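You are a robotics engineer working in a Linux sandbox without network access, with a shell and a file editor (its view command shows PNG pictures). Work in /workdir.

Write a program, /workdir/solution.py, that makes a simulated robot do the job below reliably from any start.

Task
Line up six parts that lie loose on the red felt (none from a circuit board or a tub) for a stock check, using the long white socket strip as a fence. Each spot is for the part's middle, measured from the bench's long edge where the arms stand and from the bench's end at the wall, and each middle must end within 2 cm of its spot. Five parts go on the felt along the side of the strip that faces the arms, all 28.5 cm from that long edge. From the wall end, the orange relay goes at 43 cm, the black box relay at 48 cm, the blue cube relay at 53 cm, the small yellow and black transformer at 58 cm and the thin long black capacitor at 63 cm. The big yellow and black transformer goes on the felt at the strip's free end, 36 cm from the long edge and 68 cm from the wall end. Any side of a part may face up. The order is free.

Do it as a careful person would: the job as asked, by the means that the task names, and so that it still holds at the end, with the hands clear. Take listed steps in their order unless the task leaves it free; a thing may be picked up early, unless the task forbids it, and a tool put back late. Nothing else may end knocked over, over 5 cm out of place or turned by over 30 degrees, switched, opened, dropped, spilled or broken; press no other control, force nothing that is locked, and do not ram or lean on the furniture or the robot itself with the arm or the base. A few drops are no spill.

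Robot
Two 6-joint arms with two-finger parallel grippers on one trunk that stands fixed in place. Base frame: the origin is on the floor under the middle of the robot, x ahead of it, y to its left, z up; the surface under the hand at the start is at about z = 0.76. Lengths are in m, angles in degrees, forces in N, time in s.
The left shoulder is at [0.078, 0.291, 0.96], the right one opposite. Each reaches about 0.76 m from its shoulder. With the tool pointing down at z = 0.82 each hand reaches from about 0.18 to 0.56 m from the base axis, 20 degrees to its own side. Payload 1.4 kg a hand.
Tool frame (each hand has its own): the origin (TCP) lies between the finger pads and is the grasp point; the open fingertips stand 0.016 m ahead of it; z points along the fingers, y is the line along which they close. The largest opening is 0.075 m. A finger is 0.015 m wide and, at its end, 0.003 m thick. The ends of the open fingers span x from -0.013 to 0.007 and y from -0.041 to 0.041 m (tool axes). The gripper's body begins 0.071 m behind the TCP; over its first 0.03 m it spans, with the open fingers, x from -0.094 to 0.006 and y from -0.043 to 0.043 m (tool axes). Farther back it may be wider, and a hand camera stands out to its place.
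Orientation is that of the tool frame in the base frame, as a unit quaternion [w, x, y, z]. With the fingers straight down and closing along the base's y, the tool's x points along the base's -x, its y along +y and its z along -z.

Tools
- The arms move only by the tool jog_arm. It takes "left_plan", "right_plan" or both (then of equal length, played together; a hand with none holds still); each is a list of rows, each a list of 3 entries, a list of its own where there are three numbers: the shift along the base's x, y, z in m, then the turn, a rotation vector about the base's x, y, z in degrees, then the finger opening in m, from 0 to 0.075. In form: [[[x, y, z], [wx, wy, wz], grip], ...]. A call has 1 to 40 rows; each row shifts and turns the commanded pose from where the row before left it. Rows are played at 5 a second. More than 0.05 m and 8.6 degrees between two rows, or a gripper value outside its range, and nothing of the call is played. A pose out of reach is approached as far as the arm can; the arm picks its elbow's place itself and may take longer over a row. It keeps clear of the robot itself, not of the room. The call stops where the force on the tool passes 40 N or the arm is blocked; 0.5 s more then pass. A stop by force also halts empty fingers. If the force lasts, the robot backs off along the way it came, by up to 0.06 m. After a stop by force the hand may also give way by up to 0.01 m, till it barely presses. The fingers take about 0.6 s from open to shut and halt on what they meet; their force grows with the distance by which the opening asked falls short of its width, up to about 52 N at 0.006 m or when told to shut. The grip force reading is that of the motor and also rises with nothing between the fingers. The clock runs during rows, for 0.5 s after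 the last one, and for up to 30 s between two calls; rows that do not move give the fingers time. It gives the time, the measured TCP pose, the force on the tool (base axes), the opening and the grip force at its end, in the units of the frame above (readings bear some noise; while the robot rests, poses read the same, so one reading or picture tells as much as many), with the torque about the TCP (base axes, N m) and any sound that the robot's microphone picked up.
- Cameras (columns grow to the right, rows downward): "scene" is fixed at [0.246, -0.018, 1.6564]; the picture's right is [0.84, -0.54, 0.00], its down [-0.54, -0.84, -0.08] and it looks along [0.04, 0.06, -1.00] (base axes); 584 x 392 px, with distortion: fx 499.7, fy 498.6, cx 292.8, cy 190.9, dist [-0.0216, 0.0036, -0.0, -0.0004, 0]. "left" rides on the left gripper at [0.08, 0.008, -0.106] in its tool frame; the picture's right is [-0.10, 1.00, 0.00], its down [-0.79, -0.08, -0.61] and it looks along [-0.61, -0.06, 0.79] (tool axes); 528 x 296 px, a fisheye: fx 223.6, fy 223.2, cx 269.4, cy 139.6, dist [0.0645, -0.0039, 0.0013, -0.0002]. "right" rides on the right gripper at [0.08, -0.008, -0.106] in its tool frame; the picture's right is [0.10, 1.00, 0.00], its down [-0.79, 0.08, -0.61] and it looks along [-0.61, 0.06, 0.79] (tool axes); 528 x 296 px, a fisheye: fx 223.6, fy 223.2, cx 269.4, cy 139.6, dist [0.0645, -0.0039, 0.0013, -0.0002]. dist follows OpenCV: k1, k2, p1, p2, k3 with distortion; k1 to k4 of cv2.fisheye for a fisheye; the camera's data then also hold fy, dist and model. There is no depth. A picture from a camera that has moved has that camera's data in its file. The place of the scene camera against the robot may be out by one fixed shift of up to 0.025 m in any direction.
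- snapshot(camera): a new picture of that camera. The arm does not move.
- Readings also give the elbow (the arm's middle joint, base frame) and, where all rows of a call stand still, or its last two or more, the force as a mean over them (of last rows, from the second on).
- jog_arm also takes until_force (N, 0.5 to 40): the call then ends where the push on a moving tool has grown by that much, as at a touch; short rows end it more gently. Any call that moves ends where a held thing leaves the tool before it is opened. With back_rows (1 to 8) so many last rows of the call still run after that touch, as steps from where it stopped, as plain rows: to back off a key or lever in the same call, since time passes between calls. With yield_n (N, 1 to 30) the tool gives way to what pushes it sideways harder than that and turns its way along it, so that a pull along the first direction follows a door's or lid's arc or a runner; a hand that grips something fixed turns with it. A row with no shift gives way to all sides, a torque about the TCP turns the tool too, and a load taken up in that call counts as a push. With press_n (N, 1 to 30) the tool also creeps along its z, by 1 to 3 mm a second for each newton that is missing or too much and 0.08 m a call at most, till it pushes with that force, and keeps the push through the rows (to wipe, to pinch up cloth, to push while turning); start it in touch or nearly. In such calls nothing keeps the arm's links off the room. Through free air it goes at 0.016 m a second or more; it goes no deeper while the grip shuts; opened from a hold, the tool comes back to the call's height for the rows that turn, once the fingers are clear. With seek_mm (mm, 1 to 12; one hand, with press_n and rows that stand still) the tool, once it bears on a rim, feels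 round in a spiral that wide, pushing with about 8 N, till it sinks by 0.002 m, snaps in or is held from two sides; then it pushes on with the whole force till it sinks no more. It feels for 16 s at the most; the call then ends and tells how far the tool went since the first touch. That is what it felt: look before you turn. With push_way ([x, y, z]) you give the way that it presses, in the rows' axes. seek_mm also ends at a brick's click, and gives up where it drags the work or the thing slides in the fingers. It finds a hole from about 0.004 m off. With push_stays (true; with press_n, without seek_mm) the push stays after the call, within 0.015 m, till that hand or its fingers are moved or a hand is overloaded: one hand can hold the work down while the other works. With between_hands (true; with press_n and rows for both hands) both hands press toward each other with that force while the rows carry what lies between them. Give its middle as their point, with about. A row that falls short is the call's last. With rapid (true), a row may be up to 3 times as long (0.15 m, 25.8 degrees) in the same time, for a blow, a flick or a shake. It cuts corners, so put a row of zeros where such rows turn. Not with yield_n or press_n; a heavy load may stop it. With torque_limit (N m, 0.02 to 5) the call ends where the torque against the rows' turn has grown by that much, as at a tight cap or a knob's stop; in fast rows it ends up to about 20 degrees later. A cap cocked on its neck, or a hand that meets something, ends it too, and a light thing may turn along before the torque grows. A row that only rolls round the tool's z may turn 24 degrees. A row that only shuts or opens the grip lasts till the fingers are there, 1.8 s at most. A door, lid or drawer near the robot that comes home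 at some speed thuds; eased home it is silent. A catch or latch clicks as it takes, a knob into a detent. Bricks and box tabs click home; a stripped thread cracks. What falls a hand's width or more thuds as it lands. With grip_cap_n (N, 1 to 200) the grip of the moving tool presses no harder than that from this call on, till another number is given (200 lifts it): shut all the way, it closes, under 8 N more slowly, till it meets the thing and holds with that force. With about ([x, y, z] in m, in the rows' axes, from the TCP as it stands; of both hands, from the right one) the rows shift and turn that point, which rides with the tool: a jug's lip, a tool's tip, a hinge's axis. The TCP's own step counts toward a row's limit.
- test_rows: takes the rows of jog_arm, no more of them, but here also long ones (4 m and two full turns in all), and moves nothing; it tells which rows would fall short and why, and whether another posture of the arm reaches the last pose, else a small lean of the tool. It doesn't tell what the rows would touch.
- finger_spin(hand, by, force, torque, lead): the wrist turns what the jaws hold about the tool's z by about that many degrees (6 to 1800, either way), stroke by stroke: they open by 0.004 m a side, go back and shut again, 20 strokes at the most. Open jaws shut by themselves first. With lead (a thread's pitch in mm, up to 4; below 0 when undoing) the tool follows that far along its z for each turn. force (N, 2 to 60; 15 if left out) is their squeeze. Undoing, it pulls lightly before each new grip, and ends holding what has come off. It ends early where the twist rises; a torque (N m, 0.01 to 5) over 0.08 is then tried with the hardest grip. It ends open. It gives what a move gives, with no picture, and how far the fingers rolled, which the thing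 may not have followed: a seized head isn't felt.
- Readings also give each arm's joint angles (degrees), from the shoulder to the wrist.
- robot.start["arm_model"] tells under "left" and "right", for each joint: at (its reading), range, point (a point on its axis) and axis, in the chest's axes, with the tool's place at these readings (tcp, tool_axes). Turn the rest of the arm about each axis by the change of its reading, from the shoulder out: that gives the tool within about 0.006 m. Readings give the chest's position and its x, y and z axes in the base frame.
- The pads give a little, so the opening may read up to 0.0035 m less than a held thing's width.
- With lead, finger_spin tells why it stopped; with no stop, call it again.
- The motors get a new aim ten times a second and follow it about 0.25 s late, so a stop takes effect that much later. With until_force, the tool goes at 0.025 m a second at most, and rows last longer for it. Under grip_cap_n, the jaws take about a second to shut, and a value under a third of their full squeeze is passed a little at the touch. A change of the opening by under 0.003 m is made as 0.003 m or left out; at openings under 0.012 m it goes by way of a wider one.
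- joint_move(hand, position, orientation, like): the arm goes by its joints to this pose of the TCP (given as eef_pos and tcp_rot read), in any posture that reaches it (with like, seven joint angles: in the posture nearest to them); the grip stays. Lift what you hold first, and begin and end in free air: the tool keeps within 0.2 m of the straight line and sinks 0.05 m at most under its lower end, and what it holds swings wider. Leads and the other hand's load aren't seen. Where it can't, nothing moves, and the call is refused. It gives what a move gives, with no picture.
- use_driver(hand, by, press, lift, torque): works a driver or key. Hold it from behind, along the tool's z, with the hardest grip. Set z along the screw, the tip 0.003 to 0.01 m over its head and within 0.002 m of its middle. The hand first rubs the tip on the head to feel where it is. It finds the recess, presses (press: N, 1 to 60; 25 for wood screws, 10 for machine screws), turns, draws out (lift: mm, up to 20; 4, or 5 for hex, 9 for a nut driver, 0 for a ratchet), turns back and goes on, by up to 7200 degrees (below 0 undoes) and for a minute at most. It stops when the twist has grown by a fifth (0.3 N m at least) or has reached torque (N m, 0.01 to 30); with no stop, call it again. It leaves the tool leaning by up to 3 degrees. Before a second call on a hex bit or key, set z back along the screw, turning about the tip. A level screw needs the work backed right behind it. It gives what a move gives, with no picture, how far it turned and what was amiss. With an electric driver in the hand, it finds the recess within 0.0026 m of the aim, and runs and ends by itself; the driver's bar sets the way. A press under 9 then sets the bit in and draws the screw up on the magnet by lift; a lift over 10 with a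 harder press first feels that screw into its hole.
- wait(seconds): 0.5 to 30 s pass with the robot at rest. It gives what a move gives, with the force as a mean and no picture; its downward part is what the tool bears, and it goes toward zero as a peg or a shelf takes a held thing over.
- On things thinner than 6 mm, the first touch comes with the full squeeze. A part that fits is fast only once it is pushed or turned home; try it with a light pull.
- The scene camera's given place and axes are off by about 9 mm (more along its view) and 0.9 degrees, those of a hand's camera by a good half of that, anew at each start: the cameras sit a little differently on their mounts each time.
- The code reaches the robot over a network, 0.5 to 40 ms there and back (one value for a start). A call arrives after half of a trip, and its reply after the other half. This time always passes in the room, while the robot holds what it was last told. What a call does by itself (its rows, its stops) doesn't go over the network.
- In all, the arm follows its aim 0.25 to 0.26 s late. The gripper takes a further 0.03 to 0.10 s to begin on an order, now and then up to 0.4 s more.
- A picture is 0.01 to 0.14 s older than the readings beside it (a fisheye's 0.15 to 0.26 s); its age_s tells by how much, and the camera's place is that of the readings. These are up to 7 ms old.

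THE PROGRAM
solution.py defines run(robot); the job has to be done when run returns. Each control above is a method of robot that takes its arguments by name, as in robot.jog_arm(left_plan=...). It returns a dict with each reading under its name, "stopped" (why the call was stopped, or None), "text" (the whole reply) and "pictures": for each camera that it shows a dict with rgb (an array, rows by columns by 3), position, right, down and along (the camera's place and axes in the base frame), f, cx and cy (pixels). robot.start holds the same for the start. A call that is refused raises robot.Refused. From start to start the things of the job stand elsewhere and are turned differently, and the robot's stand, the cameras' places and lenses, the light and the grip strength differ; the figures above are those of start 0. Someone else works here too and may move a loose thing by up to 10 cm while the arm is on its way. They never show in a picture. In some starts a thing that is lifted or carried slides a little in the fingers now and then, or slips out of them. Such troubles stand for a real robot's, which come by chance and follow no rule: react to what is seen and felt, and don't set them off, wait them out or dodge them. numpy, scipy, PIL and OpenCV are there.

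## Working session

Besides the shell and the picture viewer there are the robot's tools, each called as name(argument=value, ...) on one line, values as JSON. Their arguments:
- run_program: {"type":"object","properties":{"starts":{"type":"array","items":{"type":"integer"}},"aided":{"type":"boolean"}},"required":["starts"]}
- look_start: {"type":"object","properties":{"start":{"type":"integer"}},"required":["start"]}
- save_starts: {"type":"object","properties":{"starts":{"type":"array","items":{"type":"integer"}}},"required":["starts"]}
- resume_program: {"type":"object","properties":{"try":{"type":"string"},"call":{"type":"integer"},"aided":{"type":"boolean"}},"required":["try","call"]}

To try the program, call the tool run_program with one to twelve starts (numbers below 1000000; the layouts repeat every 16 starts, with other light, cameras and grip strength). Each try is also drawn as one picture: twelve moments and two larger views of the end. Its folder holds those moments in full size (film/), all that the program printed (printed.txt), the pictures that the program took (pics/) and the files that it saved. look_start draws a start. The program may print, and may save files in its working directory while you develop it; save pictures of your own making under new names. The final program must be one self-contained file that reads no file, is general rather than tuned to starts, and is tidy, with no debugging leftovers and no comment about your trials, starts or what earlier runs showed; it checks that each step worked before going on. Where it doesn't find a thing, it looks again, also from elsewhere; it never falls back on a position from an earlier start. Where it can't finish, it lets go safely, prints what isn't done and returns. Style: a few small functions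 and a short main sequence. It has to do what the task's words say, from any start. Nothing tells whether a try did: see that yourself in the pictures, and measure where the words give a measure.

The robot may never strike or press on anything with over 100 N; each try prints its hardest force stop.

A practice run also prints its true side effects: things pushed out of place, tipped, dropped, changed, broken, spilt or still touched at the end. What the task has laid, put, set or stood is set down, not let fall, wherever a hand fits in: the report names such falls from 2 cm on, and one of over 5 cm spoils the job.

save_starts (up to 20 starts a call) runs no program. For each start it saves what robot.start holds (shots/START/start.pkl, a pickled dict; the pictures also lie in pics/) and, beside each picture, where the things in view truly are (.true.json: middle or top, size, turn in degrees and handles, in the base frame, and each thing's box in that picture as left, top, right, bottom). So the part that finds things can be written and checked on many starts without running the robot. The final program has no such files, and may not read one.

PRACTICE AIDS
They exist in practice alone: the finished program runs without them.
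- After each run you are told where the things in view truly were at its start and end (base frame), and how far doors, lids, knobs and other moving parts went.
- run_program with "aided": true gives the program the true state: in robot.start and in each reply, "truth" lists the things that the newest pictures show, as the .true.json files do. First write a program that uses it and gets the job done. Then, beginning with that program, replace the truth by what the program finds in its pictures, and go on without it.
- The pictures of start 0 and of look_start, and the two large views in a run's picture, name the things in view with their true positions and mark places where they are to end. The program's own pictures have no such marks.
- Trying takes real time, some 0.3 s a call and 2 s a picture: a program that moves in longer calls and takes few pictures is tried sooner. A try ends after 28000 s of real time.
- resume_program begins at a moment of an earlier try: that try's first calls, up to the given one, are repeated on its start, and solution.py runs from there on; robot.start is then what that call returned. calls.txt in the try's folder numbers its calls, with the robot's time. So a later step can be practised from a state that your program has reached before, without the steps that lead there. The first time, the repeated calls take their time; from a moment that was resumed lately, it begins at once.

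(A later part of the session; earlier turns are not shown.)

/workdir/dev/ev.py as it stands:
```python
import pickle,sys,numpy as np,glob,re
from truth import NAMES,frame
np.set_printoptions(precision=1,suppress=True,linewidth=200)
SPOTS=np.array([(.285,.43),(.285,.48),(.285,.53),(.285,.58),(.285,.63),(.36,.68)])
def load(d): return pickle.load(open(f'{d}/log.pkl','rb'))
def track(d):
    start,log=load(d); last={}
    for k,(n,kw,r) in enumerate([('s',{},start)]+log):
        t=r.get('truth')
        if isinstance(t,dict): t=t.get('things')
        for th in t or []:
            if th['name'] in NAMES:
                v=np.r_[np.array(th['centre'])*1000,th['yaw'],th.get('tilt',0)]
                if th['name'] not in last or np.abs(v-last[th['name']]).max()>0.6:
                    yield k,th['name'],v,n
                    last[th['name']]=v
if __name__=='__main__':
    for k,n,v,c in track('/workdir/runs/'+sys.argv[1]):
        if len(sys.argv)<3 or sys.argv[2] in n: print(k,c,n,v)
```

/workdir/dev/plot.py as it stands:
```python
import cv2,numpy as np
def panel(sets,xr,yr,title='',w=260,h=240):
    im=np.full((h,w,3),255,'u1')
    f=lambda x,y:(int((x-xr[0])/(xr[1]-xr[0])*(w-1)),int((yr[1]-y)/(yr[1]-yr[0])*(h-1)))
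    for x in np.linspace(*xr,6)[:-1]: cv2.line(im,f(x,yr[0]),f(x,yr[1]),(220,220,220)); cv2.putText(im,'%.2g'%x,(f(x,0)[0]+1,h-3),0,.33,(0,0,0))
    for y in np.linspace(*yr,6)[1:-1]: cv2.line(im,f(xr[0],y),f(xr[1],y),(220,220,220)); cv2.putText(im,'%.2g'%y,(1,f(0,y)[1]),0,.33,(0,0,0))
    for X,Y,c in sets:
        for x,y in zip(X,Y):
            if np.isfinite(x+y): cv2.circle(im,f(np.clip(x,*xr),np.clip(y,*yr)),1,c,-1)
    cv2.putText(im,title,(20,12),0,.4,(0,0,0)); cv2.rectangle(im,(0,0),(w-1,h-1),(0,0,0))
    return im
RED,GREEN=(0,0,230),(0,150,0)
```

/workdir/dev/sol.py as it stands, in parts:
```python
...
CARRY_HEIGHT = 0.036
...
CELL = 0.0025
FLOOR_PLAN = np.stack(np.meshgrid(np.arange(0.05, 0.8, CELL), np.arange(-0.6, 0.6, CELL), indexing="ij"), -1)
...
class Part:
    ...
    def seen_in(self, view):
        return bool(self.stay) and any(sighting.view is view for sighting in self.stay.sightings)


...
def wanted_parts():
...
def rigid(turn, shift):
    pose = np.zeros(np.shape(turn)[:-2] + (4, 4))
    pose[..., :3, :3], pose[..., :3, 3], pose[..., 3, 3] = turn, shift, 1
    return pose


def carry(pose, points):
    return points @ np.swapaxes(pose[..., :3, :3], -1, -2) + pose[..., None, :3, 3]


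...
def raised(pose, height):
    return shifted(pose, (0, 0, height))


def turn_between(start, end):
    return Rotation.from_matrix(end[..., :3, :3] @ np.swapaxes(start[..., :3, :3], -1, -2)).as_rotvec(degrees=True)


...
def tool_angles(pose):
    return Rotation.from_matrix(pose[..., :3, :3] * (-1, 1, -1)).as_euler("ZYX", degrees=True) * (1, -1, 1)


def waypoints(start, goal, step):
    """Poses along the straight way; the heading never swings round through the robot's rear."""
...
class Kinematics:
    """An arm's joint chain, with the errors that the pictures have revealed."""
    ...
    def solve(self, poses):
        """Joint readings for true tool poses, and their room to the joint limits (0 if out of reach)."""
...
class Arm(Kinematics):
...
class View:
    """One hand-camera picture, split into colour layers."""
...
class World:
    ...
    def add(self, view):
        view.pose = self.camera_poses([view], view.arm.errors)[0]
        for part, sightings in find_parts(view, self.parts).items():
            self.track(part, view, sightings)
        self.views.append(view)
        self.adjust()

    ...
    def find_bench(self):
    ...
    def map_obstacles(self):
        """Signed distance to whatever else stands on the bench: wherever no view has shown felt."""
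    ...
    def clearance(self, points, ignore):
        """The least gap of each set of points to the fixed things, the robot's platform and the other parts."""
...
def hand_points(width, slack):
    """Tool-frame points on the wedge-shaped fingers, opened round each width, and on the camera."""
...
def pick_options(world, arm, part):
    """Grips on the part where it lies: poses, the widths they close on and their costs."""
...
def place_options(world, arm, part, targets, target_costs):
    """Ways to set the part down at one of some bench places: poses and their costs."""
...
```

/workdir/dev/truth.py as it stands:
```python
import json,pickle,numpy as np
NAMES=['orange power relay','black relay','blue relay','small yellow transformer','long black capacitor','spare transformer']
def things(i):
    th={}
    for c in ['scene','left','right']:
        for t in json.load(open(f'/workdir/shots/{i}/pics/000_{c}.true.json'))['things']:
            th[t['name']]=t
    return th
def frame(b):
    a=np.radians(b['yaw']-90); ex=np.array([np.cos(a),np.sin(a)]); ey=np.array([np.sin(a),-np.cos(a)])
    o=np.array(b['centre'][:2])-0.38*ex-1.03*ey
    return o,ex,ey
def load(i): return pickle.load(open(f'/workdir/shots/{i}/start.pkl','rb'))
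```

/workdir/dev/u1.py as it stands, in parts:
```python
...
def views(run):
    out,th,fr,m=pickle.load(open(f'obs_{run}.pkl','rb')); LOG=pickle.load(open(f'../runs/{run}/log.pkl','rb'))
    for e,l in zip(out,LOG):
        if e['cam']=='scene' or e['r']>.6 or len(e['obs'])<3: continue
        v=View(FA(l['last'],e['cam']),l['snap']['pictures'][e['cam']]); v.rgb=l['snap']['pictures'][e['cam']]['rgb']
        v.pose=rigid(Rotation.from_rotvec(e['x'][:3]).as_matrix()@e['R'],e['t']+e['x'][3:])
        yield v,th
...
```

```bash
cd /workdir/runs; grep -E "next_move \(|-> transfer|-> line_up_on N|-> lower F|errors|bench|final" 007_start7/events.txt | cut -c1-190; cut -c1-200 007_start8/events.txt
```

```text
[ 21 t  30.0]   * find_bench [  0.783   0.269 -46.241]
[ 59 t  88.1]   * find_bench [  0.765   0.287 -44.826]
[ 59 t  88.1] -> next_move (<big transformer right cost 0.6 pick [412, -317, 789] [-80, 20, 0] place [538, -451, 789] [45, 20, 0] w 35>, plan_to_spot)
[ 77 t 123.7]     -> lower False
[ 79 t 126.6]   -> transfer True
[ 83 t 130.2] -> next_move (<blue relay right cost 0.7 pick [452, -106, 779] [85, 20, 0] place [592, -286, 779] [-45, 20, 0] w 16>, plan_to_spot)
[104 t 168.2]   -> transfer True
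[108 t 171.9] -> next_move (<capacitor right cost 0.4 pick [440, -268, 779] [45, 20, 0] place [522, -357, 779] [-30, 20, 0] w 13>, plan_to_spot)
[129 t 210.2]   -> transfer True
[133 t 214.1] -> next_move (<black relay right cost 0.8 pick [568, -196, 779] [45, 25, 0] place [627, -249, 779] [-30, 25, 0] w 18>, plan_to_spot)
[155 t 251.3]   -> transfer True
[159 t 254.9] -> next_move (<small transformer right cost 1.2 pick [574, -242, 779] [70, 20, 0] place [557, -321, 779] [-30, 20, 0] w 12>, plan_to_spot)
[174 t 286.1]     -> lower False
[176 t 289.0]   -> transfer True
[180 t 292.8] -> next_move (<orange relay right cost 2.6 pick [576, -81, 780] [65, 40, 0] place [661, -212, 780] [-30, 40, 0] w 29>, plan_to_spot)
[189 t 309.0]     -> lower False
[190 t 310.3]   -> transfer False
[194 t 314.8] -> next_move (<orange relay right cost 4.4 pick [572, -72, 779] [-25, 45, 0] place [661, -212, 779] [-45, 45, 0] w 25>, plan_to_spot)
[203 t 331.2]     -> lower False
[204 t 332.5]   -> transfer False
[208 t 336.2] -> next_move (<orange relay right cost 7.1 pick [575, -81, 780] [65, 35, 0] place [658, -216, 780] [-15, 35, 0] w 29>, plan_to_spot)
[228 t 369.6]   -> transfer True
[256 t 411.7] errors left [-0.4  1.1  0.  -5.  -0.2  1.5 -5.5 -3.7  5.   0.2  0.5 -0.1 -0.6 -1.  -1.4]
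[256 t 411.7] errors right [-0.5  0.6  0.1  1.5 -2.4 -1.2  5.5  3.7  4.1 -0.1  0.2 -0.4  8.7 -0.3 -4.6]
[256 t 411.7] bench [  0.767   0.289 -44.896]
[256 t 411.7] final orange relay (array([ 661.1, -214.5,  770.9]), array([-4.7,  1.3]))
[256 t 411.7] final black relay (array([ 627.5, -247.2,  767.7]), array([-5.4, -1.8]))
[256 t 411.7] final blue relay (array([ 595.2, -284.7,  769.1]), array([-1.8, -2.4]))
[256 t 411.7] final small transformer (array([ 556.7, -318.1,  772. ]), array([-5.5, -1.6]))
[256 t 411.7] final capacitor (array([ 523.5, -354.1,  767.6]), array([-3.6, -2.7]))
[256 t 411.7] final big transformer (array([ 539.4, -441.4,  782.9]), array([-5.7, -2. ]))
[  0 t   0.0] get_bearings 
[  1 t   1.8]   * move left [280, 180, 980] [0, 10, 0] ok=True miss [-2.  -2.5 -0.3] rot 0.4 F [-1.9  1.4 -1.8] open 75.0
[  2 t   3.7]   * move right [280, -180, 980] [0, 10, 0] ok=True miss [1.4 4.1 1.1] rot 0.4 F [1.8 1.4 1.1] open 75.0
[  3 t   6.2]   * move left [340, 170, 980] [-60, 15, 0] ok=True miss [-0.4  3.6  0.8] rot 0.4 F [-5.5  1.6 -3.8] open 75.0
[  5 t   7.3]   * add #0 left big t0.89[512, 248]y90NEW lost:orange relay,black relay,blue relay,small transformer,capacitor
[  6 t  10.3]   * move left [340, 170, 980] [0, 15, 0] ok=True miss [ 1.9 -0.2  0.1] rot 0.6 F [-0.9  2.7 -2.7] open 75.0
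[  8 t  11.3]   * add #1 left small0.94[355, 272]y160NEW capac0.87[342, 229]y130NEW big t0.85[494, 263]y90 lost:orange relay,black relay,blue relay
[  9 t  14.4]   * move left [340, 170, 980] [60, 15, 0] ok=True miss [-0.7  0.4 -1.1] rot 0.4 F [-2.3  2.6 -1.8] open 75.0
[ 11 t  15.4]   * add #2 left black0.83[276, 361]y50NEW blue 0.86[270, 212]y65NEW small0.92[355, 274]y160 capac0.84[342, 230]y130 big t0.85[495, 266]y90 lost:orange relay
[ 12 t  18.8]   * move left [280, 180, 980] [0, 10, 0] ok=True miss [ 1.7  0.7 -0.5] rot 1.0 F [ 2.3 -1.3  1.8] open 75.0
[ 13 t  21.4]   * move right [340, -170, 980] [-60, 15, 0] ok=True miss [-3.9 -2.5 -1.6] rot 0.8 F [-4.4 -1.2 -2.4] open 75.0
[ 15 t  22.4]   * add #3 right  lost:orange relay
[ 16 t  25.4]   * move right [340, -170, 980] [0, 15, 0] ok=True miss [ 2.  -1.1 -0. ] rot 0.7 F [ 2.2  1.4 -0.1] open 75.0
[ 18 t  26.5]   * add #4 right  lost:orange relay
[ 19 t  29.7]   * move right [340, -170, 980] [60, 15, 0] ok=True miss [-0.2 -1.5  0.3] rot 0.3 F [-1.  -0.8 -0.4] open 75.0
[ 21 t  30.8]   * add #5 right  lost:orange relay
[ 21 t  30.8]   * find_bench None
[ 22 t  34.6]   * move right [280, -180, 980] [0, 10, 0] ok=True miss [3.6 1.6 0.5] rot 0.7 F [2.2 1.4 1.3] open 75.0
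[ 23 t  37.1]   * move left [400, 170, 980] [-60, 15, 0] ok=True miss [-2.4 -2.1  0.6] rot 0.6 F [-4.4  1.5 -2.8] open 75.0
[ 25 t  38.1]   * add #6 left  lost:orange relay
[ 26 t  41.4]   * move left [400, 170, 980] [0, 15, 0] ok=True miss [ 0.4 -0.6 -1.4] rot 1.0 F [-2.6  1.  -1.8] open 75.0
[ 28 t  42.4]   * add #7 left big t0.88[490, 267]y90 lost:orange relay
[ 29 t  45.7]   * move left [400, 170, 980] [60, 15, 0] ok=True miss [1.  1.6 2.7] rot 0.4 F [-0.4  0.7 -0.9] open 75.0
[ 31 t  46.7]   * add #8 left black0.84[270, 359]y50 small0.94[351, 273]y160 capac0.87[339, 229]y130 big t0.87[490, 267]y90 lost:orange relay
[ 32 t  50.2]   * move left [280, 180, 980] [0, 10, 0] ok=True miss [ 2.9 -0.2 -2.1] rot 1.2 F [ 4.1 -1.3  1.9] open 75.0
[ 33 t  52.7]   * move right [400, -170, 980] [-60, 15, 0] ok=True miss [-4.2  0.3  1.6] rot 0.4 F [-4.4 -0.7 -2.3] open 75.0
[ 35 t  53.7]   * add #9 right  lost:orange relay
[ 36 t  56.8]   * move right [400, -170, 980] [0, 15, 0] ok=True miss [ 0.8 -1.5 -4.3] rot 1.2 F [2.9 1.4 0.7] open 75.0
[ 38 t  57.9]   * add #10 right  lost:orange relay
[ 39 t  61.1]   * move right [400, -170, 980] [60, 15, 0] ok=True miss [-0.4  1.   2.3] rot 0.7 F [-3.3 -0.1 -1.4] open 75.0
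[ 41 t  62.1]   * add #11 right  lost:orange relay
[ 41 t  62.1]   * find_bench None
[ 41 t  62.1] -> get_bearings None
[ 42 t  65.8] * move right [280, -180, 980] [0, 10, 0] ok=True miss [ 3.8 -0.3  1.2] rot 0.5 F [2.5 0.5 1.8] open 75.0
[ 42 t  65.8] errors left [ 0.   0.1  0.1  1.1 -0.5  2.2  0.   0.  -0.3  0.2  0.2 -0.1  1.3 -6.6 -5.6]
[ 42 t  65.8] errors right [ 0.   0.   0.  -0.  -0.  -0.  -0.   0.   0.  -0.  -0.1  0.3 -1.8 -0.5  2.6]
```

```bash
cd /workdir/runs; sed -n '/\[ 59 t  88.1\] handle/,/\[ 83 t/p' 007_start7/events.txt | cut -c1-170; sed -n '/\[180 t 292.8\] handle/,/\[228 t/p' 007_start7/events.txt | cut -c1-170 | grep -v "line_up_on  \|handle  "
```

```text
[ 59 t  88.1] handle  <big transformer right cost 0.6 pick [412, -317, 789] [-80, 20, 0] place [538, -451, 789] [45, 20, 0] w 35> plan_to_spot
[ 59 t  88.1]   line_up_on  <big transformer right cost 0.6 pick [412, -317, 789] [-80, 20, 0] place [538, -451, 789] [45, 20, 0] w 35> plan_to_spot
[ 60 t  96.0]     * move left [280, 300, 980] [0, 10, 0] ok=True miss [ 4.7  0.6 -2.6] rot 1.0 F [ 3.3 -1.4  1.7] open 74.9
[ 61 t  99.1]     * move right [405, -277, 899] [-80, 20, 0] ok=True miss [-6.1 -0.7  0.5] rot 0.4 F [-4.1 -1.2 -1.3] open 74.9
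[ 63 t 100.1]     * add #18 right black0.93[571, -193]y135 small0.95[575, -239]y70 capac0.92[442, -265]y45 big t0.92[412, -320]y10 lost:
[ 63 t 100.1]   -> line_up_on <big transformer right cost 1.2 pick [410, -316, 789] [-80, 20, 0] place [540, -450, 789] [45, 20, 0] w 35>
[ 63 t 100.1]   transfer  <big transformer right cost 1.2 pick [410, -316, 789] [-80, 20, 0] place [540, -450, 789] [45, 20, 0] w 35>
[ 64 t 102.5]     * move right [403, -277, 899] [-80, 20, 0] ok=True miss [ 1.  -0.3  0.5] rot 0.4 F [-3.3 -0.9 -0.1] open 74.9
[ 65 t 105.0]     * set_fingers right 51.0 -> 51.1 force 0.0 F [-0.3  0.2  0.2]
[ 66 t 106.8]     * move right [410, -316, 825] [-80, 20, 0] ok=True miss [2.7 0.5 3.7] rot 0.8 F [0.2 1.  1.7] open 51.1
[ 66 t 106.8]     lower right [410, -316, 789] [-80, 20, 0]
[ 67 t 108.1]       * move right [410, -316, 801] [-80, 20, 0] ok=True miss [-0.1  0.1  0.1] rot 0.2 F [0.5 0.9 1.9] open 51.1
[ 68 t 109.6]       * move right [410, -316, 789] [-80, 20, 0] ok=True miss [ 0.7 -0.3 -0.6] rot 0.3 F [ 0.2 -0.2  1.3] open 51.1
[ 68 t 109.6]     -> lower True
[ 69 t 111.7]     * set_fingers right 0.0 -> 35.9 force 14.9 F [-1.4  0.7  2. ]
[ 71 t 114.6]     * move right [410, -316, 825] [-80, 20, 0] ok=True miss [0.1 0.7 0.7] rot 0.5 F [ 5.4  0.4 -3.3] open 35.9
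[ 74 t 120.8]     * move right [540, -450, 825] [45, 20, 0] ok=True miss [-0.1 -0.1 -1.4] rot 0.2 F [ 2.6 -0.6 -1.8] open 35.9
[ 74 t 120.8]     lower right [540, -450, 789] [45, 20, 0]
[ 77 t 123.7]       * move right [540, -450, 801] [45, 20, 0] ok=False miss [-1.8 -0.  -3.6] rot 0.4 F [-3.1  0.7 -0.4] open 35.9
[ 77 t 123.7]     -> lower False
[ 77 t 123.7]     let_go right
[ 78 t 125.1]       * set_fingers right 47.9 -> 48.0 force 0.0 F [-4.6  1.9 -0.5]
[ 79 t 126.6]       * move right [538, -450, 834] [45, 20, 0] ok=True miss [ -2.6   0.7 -11.3] rot 1.3 F [ 0.1  0.2 -2.6] open 48.0
[ 79 t 126.6]     -> let_go None
[ 79 t 126.6]   -> transfer True
[ 80 t 127.9]   * move right [510, -478, 897] [44, 19, 1] ok=True miss [ 2.8 -0.6  0.1] rot 0.4 F [ 0.6  1.1 -2.7] open 48.0
[ 81 t 129.2]   * set_fingers right 75.0 -> 74.9 force 0.1 F [-1.1  0.  -1.6]
[ 83 t 130.2]   * add #19 right blue 0.86[452, -102]y175 capac0.90[442, -265]y45 big t0.73[539, -452]y135NEW lost:
[181 t 298.2]     * move right [537, -164, 890] [65, 40, 0] ok=True miss [-0.3 -2.1  6.4] rot 1.2 F [-9.3 -1.3 -0.4] open 74.9
[183 t 299.2]     * add #28 right orang0.96[578, -75]y160 lost:
[183 t 299.2]   -> line_up_on <orange relay right cost 3.1 pick [577, -78, 780] [70, 35, 0] place [660, -215, 780] [-15, 35, 0] w 29>
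[183 t 299.2]   transfer  <orange relay right cost 3.1 pick [577, -78, 780] [70, 35, 0] place [660, -215, 780] [-15, 35, 0] w 29>
[184 t 301.2]     * move right [550, -150, 890] [70, 35, 0] ok=True miss [-0.7  2.7  1.3] rot 1.1 F [-2.7 -1.   0.6] open 74.9
[185 t 303.9]     * set_fingers right 45.0 -> 45.2 force 0.0 F [-3.  -0.7  0.1]
[186 t 305.8]     * move right [577, -78, 816] [70, 35, 0] ok=True miss [-1.7 -1.3  0.8] rot 0.7 F [-6.4 -2.4 -0.6] open 45.2
[186 t 305.8]     lower right [577, -78, 780] [70, 35, 0]
[189 t 309.0]       * move right [577, -78, 792] [70, 35, 0] ok=False miss [-2.2 -0.9 -4.3] rot 0.7 F [ 1.1 -0.1 -0.4] open 45.2
[189 t 309.0]     -> lower False
[190 t 310.3]     * move right [577, -78, 816] [70, 35, 0] ok=True miss [ -3.4  -0.5 -12.3] rot 1.5 F [-0.8 -0.3 -1. ] open 45.2
[190 t 310.3]   -> transfer False
[191 t 311.6]   * move right [550, -149, 878] [69, 34, 1] ok=True miss [5.7 1.1 7.1] rot 1.4 F [5.9 1.2 0.3] open 45.2
[192 t 313.8]   * set_fingers right 75.0 -> 74.9 force 0.0 F [ 0.4 -0.5  0.5]
[194 t 314.8]   * add #29 right orang0.97[578, -75]y155 lost:
[194 t 314.8] -> handle None
[194 t 314.8] next_move 
[194 t 314.8] -> next_move (<orange relay right cost 4.4 pick [572, -72, 779] [-25, 45, 0] place [661, -212, 779] [-45, 45, 0] w 25>, plan_to_spot)
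[195 t 319.9]     * move right [472, -25, 889] [-25, 45, 0] ok=True miss [-2.4  0.1  8.6] rot 0.7 F [-3.1 -5.7 -0.2] open 74.9
[197 t 320.9]     * add #30 right orang0.95[578, -75]y155 black0.57[628, -247]y60 lost:
[197 t 320.9]   -> line_up_on <orange relay right cost 4.3 pick [575, -75, 780] [-25, 40, 0] place [659, -216, 780] [-15, 40, 0] w 25>
[197 t 320.9]   transfer  <orange relay right cost 4.3 pick [575, -75, 780] [-25, 40, 0] place [659, -216, 780] [-15, 40, 0] w 25>
[198 t 322.9]     * move right [491, -36, 890] [-25, 40, 0] ok=True miss [ 0.6 -0.5  0.5] rot 0.8 F [-7.7 -7.  -1.4] open 74.9
[199 t 326.1]     * set_fingers right 41.0 -> 42.1 force 0.0 F [-4.2 -3.9 -1.3]
[200 t 328.0]     * move right [575, -75, 816] [-25, 40, 0] ok=True miss [-1.4 -0.8  1.5] rot 0.6 F [-10.2  -5.9   0.9] open 42.1
[200 t 328.0]     lower right [575, -75, 780] [-25, 40, 0]
[203 t 331.2]       * move right [575, -75, 792] [-25, 40, 0] ok=False miss [ 0.3 -0.2 -3.5] rot 0.2 F [2.1 1.5 0.4] open 42.1
[203 t 331.2]     -> lower False
[204 t 332.5]     * move right [575, -75, 816] [-25, 40, 0] ok=True miss [ -4.7  -2.6 -11.3] rot 1.8 F [ 1.1  0.6 -2.3] open 42.1
[204 t 332.5]   -> transfer False
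[205 t 333.8]   * move right [490, -38, 878] [-24, 39, -2] ok=True miss [1.7 1.9 3.3] rot 0.8 F [ 3.7  2.  -0.4] open 42.1
[206 t 335.1]   * set_fingers right 75.0 -> 74.9 force 0.0 F [5.1 3.7 0.6]
[208 t 336.2]   * add #31 right orang0.96[578, -75]y155 black0.58[627, -247]y60 small0.61[557, -318]y130 lost:
[208 t 336.2] -> handle None
[208 t 336.2] next_move 
[208 t 336.2] -> next_move (<orange relay right cost 7.1 pick [575, -81, 780] [65, 35, 0] place [658, -216, 780] [-15, 35, 0] w 29>, plan_to_spot)
[209 t 341.3]     * move right [543, -150, 890] [65, 35, 0] ok=True miss [ 0.8  1.  11.4] rot 0.7 F [-5.7 -0.3 -1. ] open 74.9
[211 t 342.3]     * add #32 right orang0.98[578, -75]y155 lost:
[211 t 342.3]   -> line_up_on <orange relay right cost 7.1 pick [576, -81, 780] [65, 35, 0] place [659, -216, 780] [-15, 35, 0] w 29>
[211 t 342.3]   transfer  <orange relay right cost 7.1 pick [576, -81, 780] [65, 35, 0] place [659, -216, 780] [-15, 35, 0] w 29>
[212 t 344.0]     * move right [544, -151, 890] [65, 35, 0] ok=True miss [-0.8  0.7  1.3] rot 0.3 F [-1.5  0.5  0.9] open 74.9
[213 t 346.9]     * set_fingers right 45.0 -> 44.9 force 0.1 F [0.5 0.2 1. ]
[214 t 348.9]     * move right [576, -81, 816] [65, 35, 0] ok=True miss [-3.  -2.3  1.2] rot 0.5 F [-5.1 -1.5  1.1] open 44.9
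[214 t 348.9]     lower right [576, -81, 780] [65, 35, 0]
[215 t 350.2]       * move right [576, -81, 792] [65, 35, 0] ok=True miss [ 1.8  0.2 -0.3] rot 0.1 F [-4.7 -2.3  1.2] open 44.9
[218 t 353.6]       * move right [576, -81, 780] [65, 35, 0] ok=False miss [2.3 1.1 0.7] rot 0.6 F [0.8 0.1 1.6] open 44.9
[218 t 353.6]     -> lower True
[219 t 355.9]     * set_fingers right 0.0 -> 28.5 force 14.5 F [ 0.9 -1.   3.5]
[221 t 358.9]     * move right [576, -81, 816] [65, 35, 0] ok=True miss [ 0.7 -0.6  0.3] rot 0.6 F [ 1.  -0.3 -1.5] open 28.5
[223 t 363.0]     * move right [659, -216, 816] [-15, 35, 0] ok=True miss [-0.4 -2.4 -0.5] rot 0.8 F [-3.2 -0.7  0.8] open 28.5
[223 t 363.0]     lower right [659, -216, 780] [-15, 35, 0]
[224 t 364.1]       * move right [659, -216, 792] [-15, 35, 0] ok=True miss [ 0.5 -0.7  2.6] rot 0.2 F [0.  0.7 1.5] open 28.5
[225 t 365.6]       * move right [659, -216, 780] [-15, 35, 0] ok=True miss [ 0.2 -0.1  0.9] rot 0.2 F [-0.8 -0.2  1.6] open 28.5
[225 t 365.6]     -> lower True
[225 t 365.6]     let_go right
[226 t 367.0]       * set_fingers right 40.5 -> 40.6 force 0.1 F [-2.7 -0.6  0.4]
[228 t 369.6]       * move right [658, -217, 816] [-15, 35, 0] ok=True miss [-0.2  0.2 -0.1] rot 0.1 F [-0.3  0.1 -2.8] open 40.6
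```

```bash
cd /workdir/dev; cat > fr.py <<'EOF'
import sys,numpy as np,cv2
import sol
from sol import *
from ev import load
from plot import panel,RED,GREEN
np.set_printoptions(precision=2,suppress=True,linewidth=200)
def series(d,side):
    start,log=load(d)
    K=Kinematics(start['arm_model'][side],np.array(start['chest position']))
    def pose(r): return rigid(Rotation.from_quat(np.roll(r[side+'_tcp_rot'],-1)).as_matrix(),r[side+'_eef_pos'])
    cmd=pose(start); out=[]; qc_prev=np.array(start[side+'_joint angles'])[K.joints]
    for n,kw,r in log:
        if n=='jog_arm' and side+'_plan' in kw:
            if r['stopped']: break
            ps=[]
            for sh,tu,g in kw[side+'_plan']:
                cmd=rigid(Rotation.from_rotvec(tu,degrees=True).as_matrix()@cmd[:3,:3],cmd[:3,3]+sh); ps.append(cmd)
            q=np.array(r[side+'_joint angles'])[K.joints]
            # lag through the jacobian, from the pose readings (finer than the angles)
            links=K.links(q[None]); p=pose(r)
            axes=np.einsum("jnab,jb->nja",links[...,:3,:3],K.axes)[0]; pts=np.einsum("jnab,jb->nja",links[...,:3,:],np.c_[K.points,np.ones(6)])[0]
            J=np.c_[np.cross(axes,p[:3,3]-pts),axes].T
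            lag=np.degrees(np.linalg.solve(J,np.r_[cmd[:3,3]-p[:3,3],np.radians(turn_between(p,cmd))]))
            tau=J.T@np.r_[r[side+'_wrist_force'],r[side+'_moment']]
            qc=q+lag
            out.append(np.r_[lag,tau,qc-qc_prev,q]); qc_prev=qc
    return np.array(out)
if __name__=='__main__':
  rows=[]
  for d,side in [('007_start13','right'),('007_start9','left'),('007_start15','left')]:
    S=series('../runs/'+d,side); print(len(S))
    rows.append(np.hstack([panel([(S[:,6+j],S[:,j],RED)],(-t,t),(-3,3),f'{d[4:]} j{j} lag/tau',w=220,h=170) for j,t in enumerate([3,3,3,1,.5,.5])]))
    rows.append(np.hstack([panel([(S[:,12+j],S[:,j],GREEN)],(-10,10),(-3,3),f'lag/dq',w=220,h=170) for j in range(6)]))
  cv2.imwrite('t.png',np.vstack(rows))
EOF
python fr.py
```

```text
109
120
99
```

View /workdir/dev/t.png

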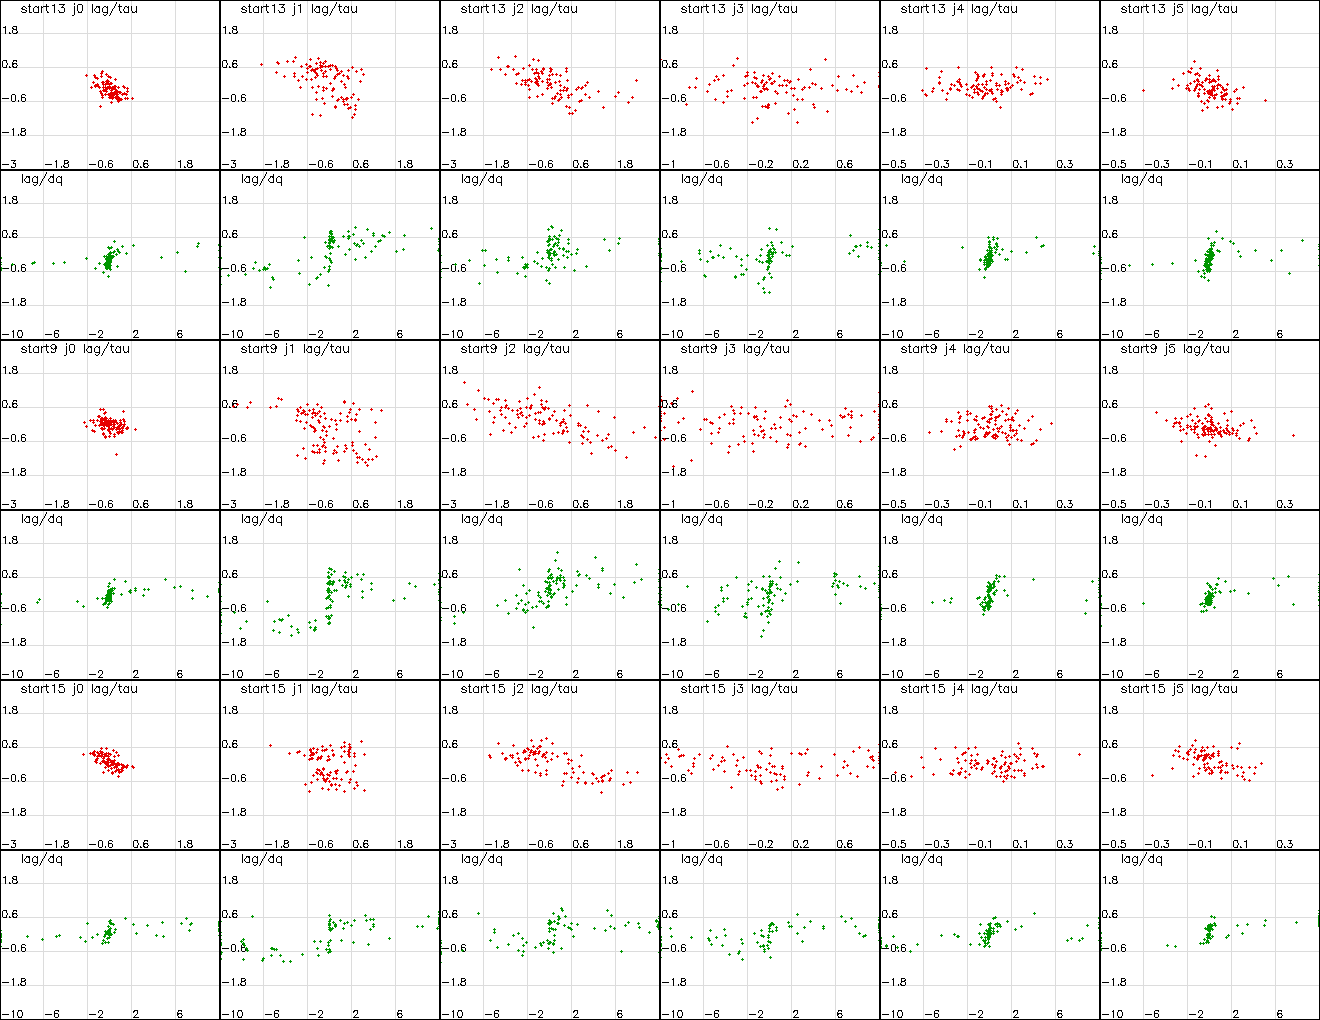

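```bash
cd /workdir/dev; cat > fr2.py <<'EOF'
import sys,numpy as np,cv2,pickle
from sol import *
from ev import load
np.set_printoptions(precision=2,suppress=True,linewidth=200)
def series(d,side):
    start,log=load(d)
    K=Kinematics(start['arm_model'][side],np.array(start['chest position'])); K.limits[2,0]=5
    def pose(r): return rigid(Rotation.from_quat(np.roll(r[side+'_tcp_rot'],-1)).as_matrix(),r[side+'_eef_pos'])
    def jac(q,p):
        links=K.links(q[None])
        axes=np.einsum("jnab,jb->nja",links[...,:3,:3],K.axes)[0]; pts=np.einsum("jnab,jb->nja",links[...,:3,:],np.c_[K.points,np.ones(6)])[0]
        return np.c_[np.cross(axes,p[:3,3]-pts),axes].T
    cmd=pose(start); out=[]; lag0=np.zeros(6)
    for n,kw,r in log:
        if n=='jog_arm' and side+'_plan' in kw:
            if r['stopped']: break
            ps=[cmd]
            for sh,tu,g in kw[side+'_plan']:
                cmd=rigid(Rotation.from_rotvec(tu,degrees=True).as_matrix()@cmd[:3,:3],cmd[:3,3]+sh); ps.append(cmd)
            q=np.array(r[side+'_joint angles'])[K.joints]; p=pose(r); J=jac(q,p)
            lag=np.degrees(np.linalg.solve(J,np.r_[cmd[:3,3]-p[:3,3],np.radians(turn_between(p,cmd))]))
            qs=K.solve(np.array(ps))[0]
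            out.append(dict(dq=np.diff(qs,axis=0),lag0=lag0,lag=lag,J=J,z=p[2,3],q=q,moved=np.linalg.norm((ps[-1]-ps[0])[:3,3]))); lag0=lag
    return out
if __name__=='__main__':
  D={(d,s):series('../runs/007_start'+d,s) for d,s in [('13','right'),('9','left'),('15','left'),('15','right'),('7','right'),('3','right'),('9','right')]}
  pickle.dump(D,open('fr.pkl','wb'))
  def sim(S,delta,decay=1):
    s=np.zeros(6); E=[]
    for c in S:
        s0=s.copy()
        for dq in c['dq']: s=np.clip(s+dq,-delta,delta)
        s=s*decay
        E.append((c['lag']-c['lag0'])-(s-s0))
    return np.array(E)
  for k,S in D.items():
    grid=np.arange(0,1.2,0.05)
    R=np.array([np.sqrt((sim(S,g*np.ones(6))**2).mean(0)) for g in grid])
    best=grid[R.argmin(0)]
    low=[c['z']<0.86 and c['moved']>1e-4 for c in S]
    def xyz(delta): return np.sqrt(np.mean([(c['J'][:3]@np.radians(e)*1000)**2 for c,e,l in zip(S,sim(S,delta),low) if l],0))
    print(k,len(S),'delta',best,'rms0',R[0],'rms',R.min(0),'xyz0',xyz(np.zeros(6)),'xyz',xyz(best),xyz(np.array([.25,.55,.35,.3,.2,.25])))
EOF
python fr2.py
```

```text
('13', 'right') 109 delta [0.2  0.5  0.35 0.2  0.2  0.2 ] rms0 [0.28 0.57 0.45 0.42 0.27 0.33] rms [0.21 0.29 0.26 0.35 0.22 0.27] xyz0 [2.54 1.78 4.3 ] xyz [1.05 0.99 1.43] [1.11 1.07 1.36]
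('9', 'left') 120 delta [0.2  0.6  0.4  0.35 0.3  0.25] rms0 [0.25 0.66 0.61 0.5  0.36 0.34] rms [0.17 0.3  0.42 0.39 0.21 0.24] xyz0 [2.53 1.12 6.66] xyz [1.28 0.86 1.98] [1.23 0.96 2.33]
('15', 'left') 99 delta [0.2  0.5  0.4  0.3  0.35 0.35] rms0 [0.28 0.66 0.6  0.45 0.39 0.48] rms [0.16 0.26 0.27 0.27 0.2  0.21] xyz0 [2.24 1.59 5.  ] xyz [1.09 0.81 1.23] [1.03 0.72 1.16]
('15', 'right') 61 delta [0.25 0.6  0.45 0.3  0.25 0.4 ] rms0 [0.32 0.77 0.63 0.47 0.33 0.45] rms [0.16 0.31 0.36 0.33 0.21 0.22] xyz0 [1.98 2.22 6.16] xyz [1.04 1.27 1.23] [0.99 1.17 1.59]
('7', 'right') 46 delta [0.15 0.75 0.45 0.3  0.3  0.25] rms0 [0.2  0.92 0.63 0.48 0.33 0.31] rms [0.13 0.3  0.39 0.35 0.19 0.21] xyz0 [2.35 1.27 7.57] xyz [1.22 0.81 2.45] [1.   0.91 3.31]
('3', 'right') 26 delta [0.2  0.6  0.4  0.3  0.25 0.4 ] rms0 [0.27 0.8  0.61 0.45 0.3  0.48] rms [0.13 0.19 0.26 0.25 0.14 0.21] xyz0 [1.9  1.75 5.45] xyz [0.49 0.86 1.42] [0.54 0.67 1.63]
('9', 'right') 48 delta [0.2  0.7  0.25 0.15 0.35 0.2 ] rms0 [0.18 0.7  0.68 0.57 0.44 0.32] rms [0.11 0.29 0.62 0.53 0.19 0.22] xyz0 [2.78 2.07 8.78] xyz [1.81 1.26 3.2 ] [2.25 1.33 4.13]
```

```bash
cd /workdir/dev; cat > rb.py <<'EOF'
import pickle,cv2,numpy as np
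import sol
from sol import *
from truth import NAMES,frame
np.set_printoptions(precision=3,suppress=True,linewidth=200)
def unpack(r):
    r=dict(r)
    if r.get('pictures'): r['pictures']={c:dict(p,rgb=cv2.imdecode(np.frombuffer(p['rgb'],'u1'),1)) for c,p in r['pictures'].items()}
    return r
class Fake:
    def __init__(s,start): s.start=start
def rebuild(d,upto=10**9,benches=(6,18),verbose=False):
    start,log=pickle.load(open(f'/workdir/runs/{d}/log.pkl','rb'))
    rob=Fake(unpack(start)); w=World([Arm(rob,'left'),Arm(rob,'right')],wanted_parts()); last=start; w.raw=[]
    for k,(n,kw,r) in enumerate(log[:upto]):
        if n=='snapshot':
            arm=w.arms[kw['camera']=='right']; arm.reading=last; pic=unpack(r)['pictures'][arm.side]
            w.add(View(arm,pic)); w.raw.append(pic['rgb'])
            if len(w.views) in benches: w.find_bench()
            if verbose: print(k+1,len(w.views)-1,arm.side,[p.name[:5] for p in w.parts if p.seen_in(w.views[-1])])
        else: last=r
    for arm in w.arms: arm.reading=last
    w.start=start; w.log=log
    return w
def truth(w,upto=0):
    th={}
    for r in [w.start]+[x[2] for x in w.log[:upto]]:
        for t in r.get('truth') or []: th[t['name']]=t
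    return th
def show_room(w,name='t.png',extra=()):
    im=np.clip(128+w.room*4000,0,255).astype('u1'); im=cv2.cvtColor(im,cv2.COLOR_GRAY2BGR); im[w.room<0]=(0,0,120)
    for p in [p.stay.centre for p in w.parts if p.stay]+list(extra):
        i,j=(np.array(p[:2])-FLOOR_PLAN[0,0])/CELL; cv2.circle(im,(int(j),int(i)),2,(0,200,0),-1)
    cv2.imwrite(name,cv2.resize(im[::-1,::-1],None,fx=2,fy=2,interpolation=0))
EOF
cat > w1.py <<'EOF'
from rb import *
w=rebuild('007_start15',59,verbose=True); w.map_obstacles(); show_room(w)
p=w.parts[2]; print(p.stay and (p.stay.centre,p.stay.yaw))
for arm in w.arms:
    print(arm.limits)
    poses,widths,cost=pick_options(w,arm,p); print(len(cost),np.isfinite(cost).sum())
    for k in np.argsort(cost)[:5]: print(tool_angles(poses[k]),cost[k])
EOF
python w1.py
```

```text
5 0 left ['black', 'small', 'capac']
8 1 left []
11 2 left []
15 3 right []
18 4 right ['black', 'small', 'capac', 'big t']
21 5 right ['capac', 'big t']
25 6 right ['orang', 'black', 'blue ', 'small']
28 7 right ['orang', 'black', 'blue ', 'small']
31 8 right ['orang', 'black', 'small', 'capac']
34 9 right ['orang', 'black', 'small', 'capac', 'big t']
37 10 right ['orang', 'black', 'blue ', 'small', 'capac', 'big t']
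40 11 right ['orang', 'black', 'blue ', 'small']
44 12 left ['small', 'capac']
47 13 left []
50 14 left ['orang', 'black', 'small', 'capac', 'big t']
53 15 left ['black', 'blue ', 'small', 'capac']
56 16 left ['capac']
59 17 left []
(array([0.182, 0.139, 0.767]), np.int64(65))
[[-148.  173.]
 [ -88.  118.]
 [  25.  175.]
 [ -88.   88.]
 [   2.  178.]
 [-118.  118.]]
206 23
[-10. -15.  -0.] 4.684214576871011
[-25. -15.  -0.] 5.011852944004097
[-10. -20.  -0.] 5.078451995855129
[  5. -15.  -0.] 5.273513154020494
[  5. -20.  -0.] 5.66999646395706
[[-148.  173.]
 [ -88.  118.]
 [  25.  175.]
 [ -88.   88.]
 [   2.  178.]
 [-118.  118.]]
66 0
[50. 10. -0.] inf
[65. 10.  0.] inf
[80. 10.  0.] inf
[20. 15. -0.] inf
[35. 15. -0.] inf
```

View /workdir/dev/t.png

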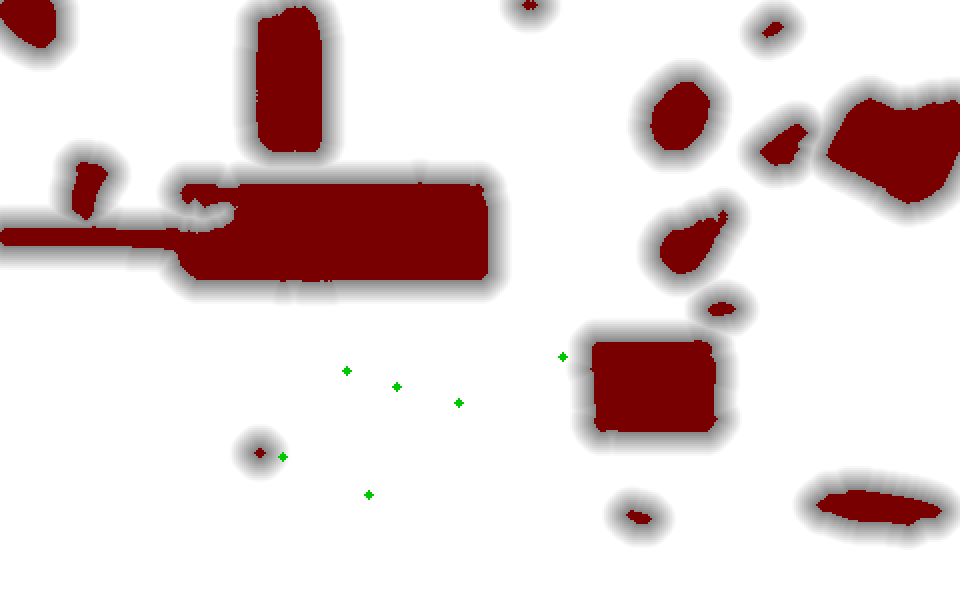

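```bash
cd /workdir/dev; grep -E "next_move (\(|None)|-> transfer|-> line_up_on N|-> lower F|errors|bench|final" ../runs/007_start15/events.txt | cut -c1-190; cat >> w1.py <<'EOF'
arm=w.arms[0]
picks,widths,cost=pick_options(w,arm,p)
for planner in (plan_to_spot,plan_aside): print(planner(w,arm,p))
places,pc=place_options(w,arm,p,p.spot[None],np.zeros(1))
A=tool_angles(places); print(sorted(set(np.round(A[np.isfinite(pc),1]))))
for k in np.argsort(cost)[:23]:
    path=waypoints(picks[k],raised(picks[k],CARRY_HEIGHT),0.005)
    print(tool_angles(picks[k]),round(cost[k],1),w.clearance(carry(path,hand_points(widths[k],0)),p)*1000)
EOF
python w1.py | tail -27
```

```text
[ 21 t  30.2]   * find_bench [ 0.15   0.684 -0.455]
[ 59 t  91.2]   * find_bench [ 0.142  0.642 -0.414]
[ 59 t  91.2] -> next_move (<big transformer right cost 0.1 pick [353, -106, 789] [75, 20, 0] place [497, -44, 789] [90, 20, 0] w 35>, plan_to_spot)
[ 81 t 130.8]   -> transfer True
[ 85 t 134.6] -> next_move (<black relay left cost 0.8 pick [337, 170, 779] [-90, 20, 0] place [420, 166, 779] [0, 20, 0] w 18>, plan_to_spot)
[103 t 174.6]   -> transfer True
[107 t 178.5] -> next_move (<small transformer left cost 0.7 pick [316, 106, 779] [-75, 20, 0] place [420, 67, 779] [0, 20, 0] w 15>, plan_to_spot)
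[125 t 214.7]   -> transfer True
[129 t 218.6] -> next_move (<capacitor right cost 0.8 pick [296, 23, 779] [90, 20, 0] place [419, 17, 779] [0, 20, 0] w 13>, plan_to_spot)
[149 t 257.9]   -> transfer True
[153 t 261.8] -> next_move (<orange relay left cost 5.9 pick [229, 246, 779] [-40, 0, 0] place [418, 220, 781] [0, 5, 0] w 29>, plan_to_spot)
[170 t 293.4]   -> transfer True
[174 t 296.9] -> next_move (<blue relay left cost 8.2 pick [185, 139, 781] [-10, -15, 0] place [424, 119, 781] [-135, -15, 0] w 19>, plan_to_spot)
[177 t 302.4]   -> line_up_on None
[177 t 302.4] -> next_move None
[199 t 339.4] -> next_move (<blue relay left cost 11.8 pick [184, 140, 781] [0, -15, 0] place [418, 118, 781] [-135, -15, 0] w 21>, plan_to_spot)
[203 t 346.8]   -> line_up_on None
[203 t 346.8] -> next_move None
[215 t 366.6] -> next_move (<blue relay left cost 13.3 pick [184, 142, 781] [-10, -15, 0] place [423, 120, 781] [-135, -15, 0] w 19>, plan_to_spot)
[218 t 372.4]   -> line_up_on None
[218 t 372.4] -> next_move None
[233 t 396.0] -> next_move (<blue relay left cost 15.2 pick [186, 139, 781] [-10, -15, 0] place [423, 124, 781] [-135, -15, 0] w 19>, plan_to_spot)
[236 t 403.3]   -> line_up_on None
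[236 t 403.3] -> next_move None
[245 t 417.1] -> next_move (<blue relay right cost 28.3 pick [179, 137, 778] [0, 0, 0] place [416, 121, 781] [15, 15, 0] w 21>, plan_to_spot)
[249 t 426.4]   -> line_up_on None
[249 t 426.4] -> next_move (<blue relay right cost 22.8 pick [182, 136, 781] [-15, -15, 0] place [322, 17, 781] [-30, -15, 0] w 19>, plan_aside)
[252 t 432.0]   -> line_up_on None
[252 t 432.0] -> next_move None
[262 t 449.9] -> next_move None
[288 t 494.8] errors left [ -0.2   0.2   2.3  -1.5  -0.3   1.2  -1.9   6.   17.7  -0.7  -0.1   0.3  -1.6 -20.7  19.8]
[288 t 494.8] errors right [-0.2  0.3 -0.3  5.3  0.8 -1.8  1.9 -5.9 -1.7  0.2  0.5  0.1  5.6  3.7 -3.3]
[288 t 494.8] bench [ 0.141  0.658 -0.181]
[288 t 494.8] final orange relay (array([421.3, 222.5, 773.5]), array([-3.7,  4.5]))
[288 t 494.8] final black relay (array([425.4, 170.5, 765.9]), array([0.6, 6.5]))
[288 t 494.8] final blue relay (array([181.5, 140.1, 767.5]), array([-243.3,  -12.3]))
[288 t 494.8] final small transformer (array([419.5,  70.8, 767. ]), array([-5.1,  6.3]))
[288 t 494.8] final capacitor (array([425.3,  19.8, 765.6]), array([0.9, 7.3]))
[288 t 494.8] final big transformer (array([498. , -36. , 773.3]), array([-1.2, 12.8]))
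       [-0.483,  0.866, -0.129,  0.052],
       [ 0.259, -0.   , -0.966,  0.781],
       [ 0.   ,  0.   ,  0.   ,  1.   ]]), width=np.float64(0.019207689374611644))
[np.float64(-30.0), np.float64(-25.0), np.float64(-20.0), np.float64(-15.0), np.float64(-10.0), np.float64(-5.0), np.float64(-0.0), np.float64(5.0), np.float64(10.0), np.float64(15.0), np.float64(20.0), np.float64(25.0), np.float64(30.0), np.float64(35.0), np.float64(40.0), np.float64(45.0)]
[-10. -15.  -0.] 4.7 [7.409 7.409 7.409 7.409 7.409 7.409 7.409 7.409 7.409]
[-25. -15.  -0.] 5.0 [5.602 5.602 5.602 5.602 5.602 5.602 5.602 5.602 5.602]
[-10. -20.  -0.] 5.1 [7.099 7.099 7.099 7.099 7.099 7.099 7.099 7.099 7.099]
[  5. -15.  -0.] 5.3 [8.322 8.322 8.322 8.322 8.322 8.322 8.322 8.322 8.322]
[  5. -20.  -0.] 5.7 [8.008 8.008 8.008 8.008 8.008 8.008 8.008 8.008 8.008]
[-25. -20.   0.] 5.8 [5.316 5.316 5.316 5.316 5.316 5.316 5.316 5.316 5.316]
[  5. -25.  -0.] 6.3 [7.759 7.759 7.759 7.759 7.759 7.759 7.759 7.759 7.759]
[-10. -25.  -0.] 6.3 [6.853 6.853 6.853 6.853 6.853 6.853 6.853 6.853 6.853]
[-10. -10.  -0.] 6.6 [7.783 7.783 7.783 7.783 7.783 7.783 7.783 7.783 7.783]
[-25. -25.  -0.] 7.1 [5.089 5.089 5.089 5.089 5.089 5.089 5.089 5.089 5.089]
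[  5. -10.   0.] 7.3 [8.7 8.7 8.7 8.7 8.7 8.7 8.7 8.7 8.7]
[  5. -30.  -0.] 7.4 [7.577 7.577 7.577 7.577 7.577 7.577 7.577 7.577 7.577]
[-10. -30.   0.] 7.6 [6.673 6.673 6.673 6.673 6.673 6.673 6.673 6.673 6.673]
[-10.  -5.   0.] 8.4 [8.146 8.146 8.146 8.146 8.146 8.146 8.146 8.146 8.146]
[-25. -30.   0.] 8.5 [4.924 4.924 4.924 4.924 4.924 4.924 4.924 4.924 4.924]
[ 20. -15.   0.] 9.2 [5.259 5.259 5.259 5.259 5.259 5.259 5.259 5.259 5.259]
[ 5. -5.  0.] 9.3 [9.137 9.137 9.137 9.137 9.137 9.137 9.137 9.137 9.137]
[ 20. -20.  -0.] 9.6 [4.962 4.962 4.962 4.962 4.962 4.962 4.962 4.962 4.962]
[ 20. -25.   0.] 9.9 [4.728 4.728 4.728 4.728 4.728 4.728 4.728 4.728 4.728]
[ 20. -30.  -0.] 10.5 [4.556 4.556 4.556 4.556 4.556 4.556 4.556 4.556 4.556]
[ 20. -10.   0.] 11.2 [5.067 5.067 5.067 5.067 5.067 5.067 5.067 5.067 5.184]
[ 5. -0.  0.] 11.3 [5.    6.581 6.581 6.581 6.581 6.581 6.581 6.581 6.581]
[-10.  -0.   0.] 12.1 [2.626 2.626 2.626 2.626 2.626 2.626 2.626 2.626 3.929]
```

```bash
cd /workdir/runs/007_start8/pics; python - <<'EOF'
import cv2,glob,numpy as np
f=sorted(glob.glob('*_left.png')); print(f)
ims=[cv2.imread(x) for x in f[1:7]]
cv2.imwrite('/workdir/dev/t2.png',np.vstack([np.hstack(ims[k:k+2]) for k in (0,2,4)]))
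EOF
```

```text
['000_left.png', '006_left.png', '010_left.png', '013_left.png', '031_left.png', '035_left.png', '038_left.png']
```

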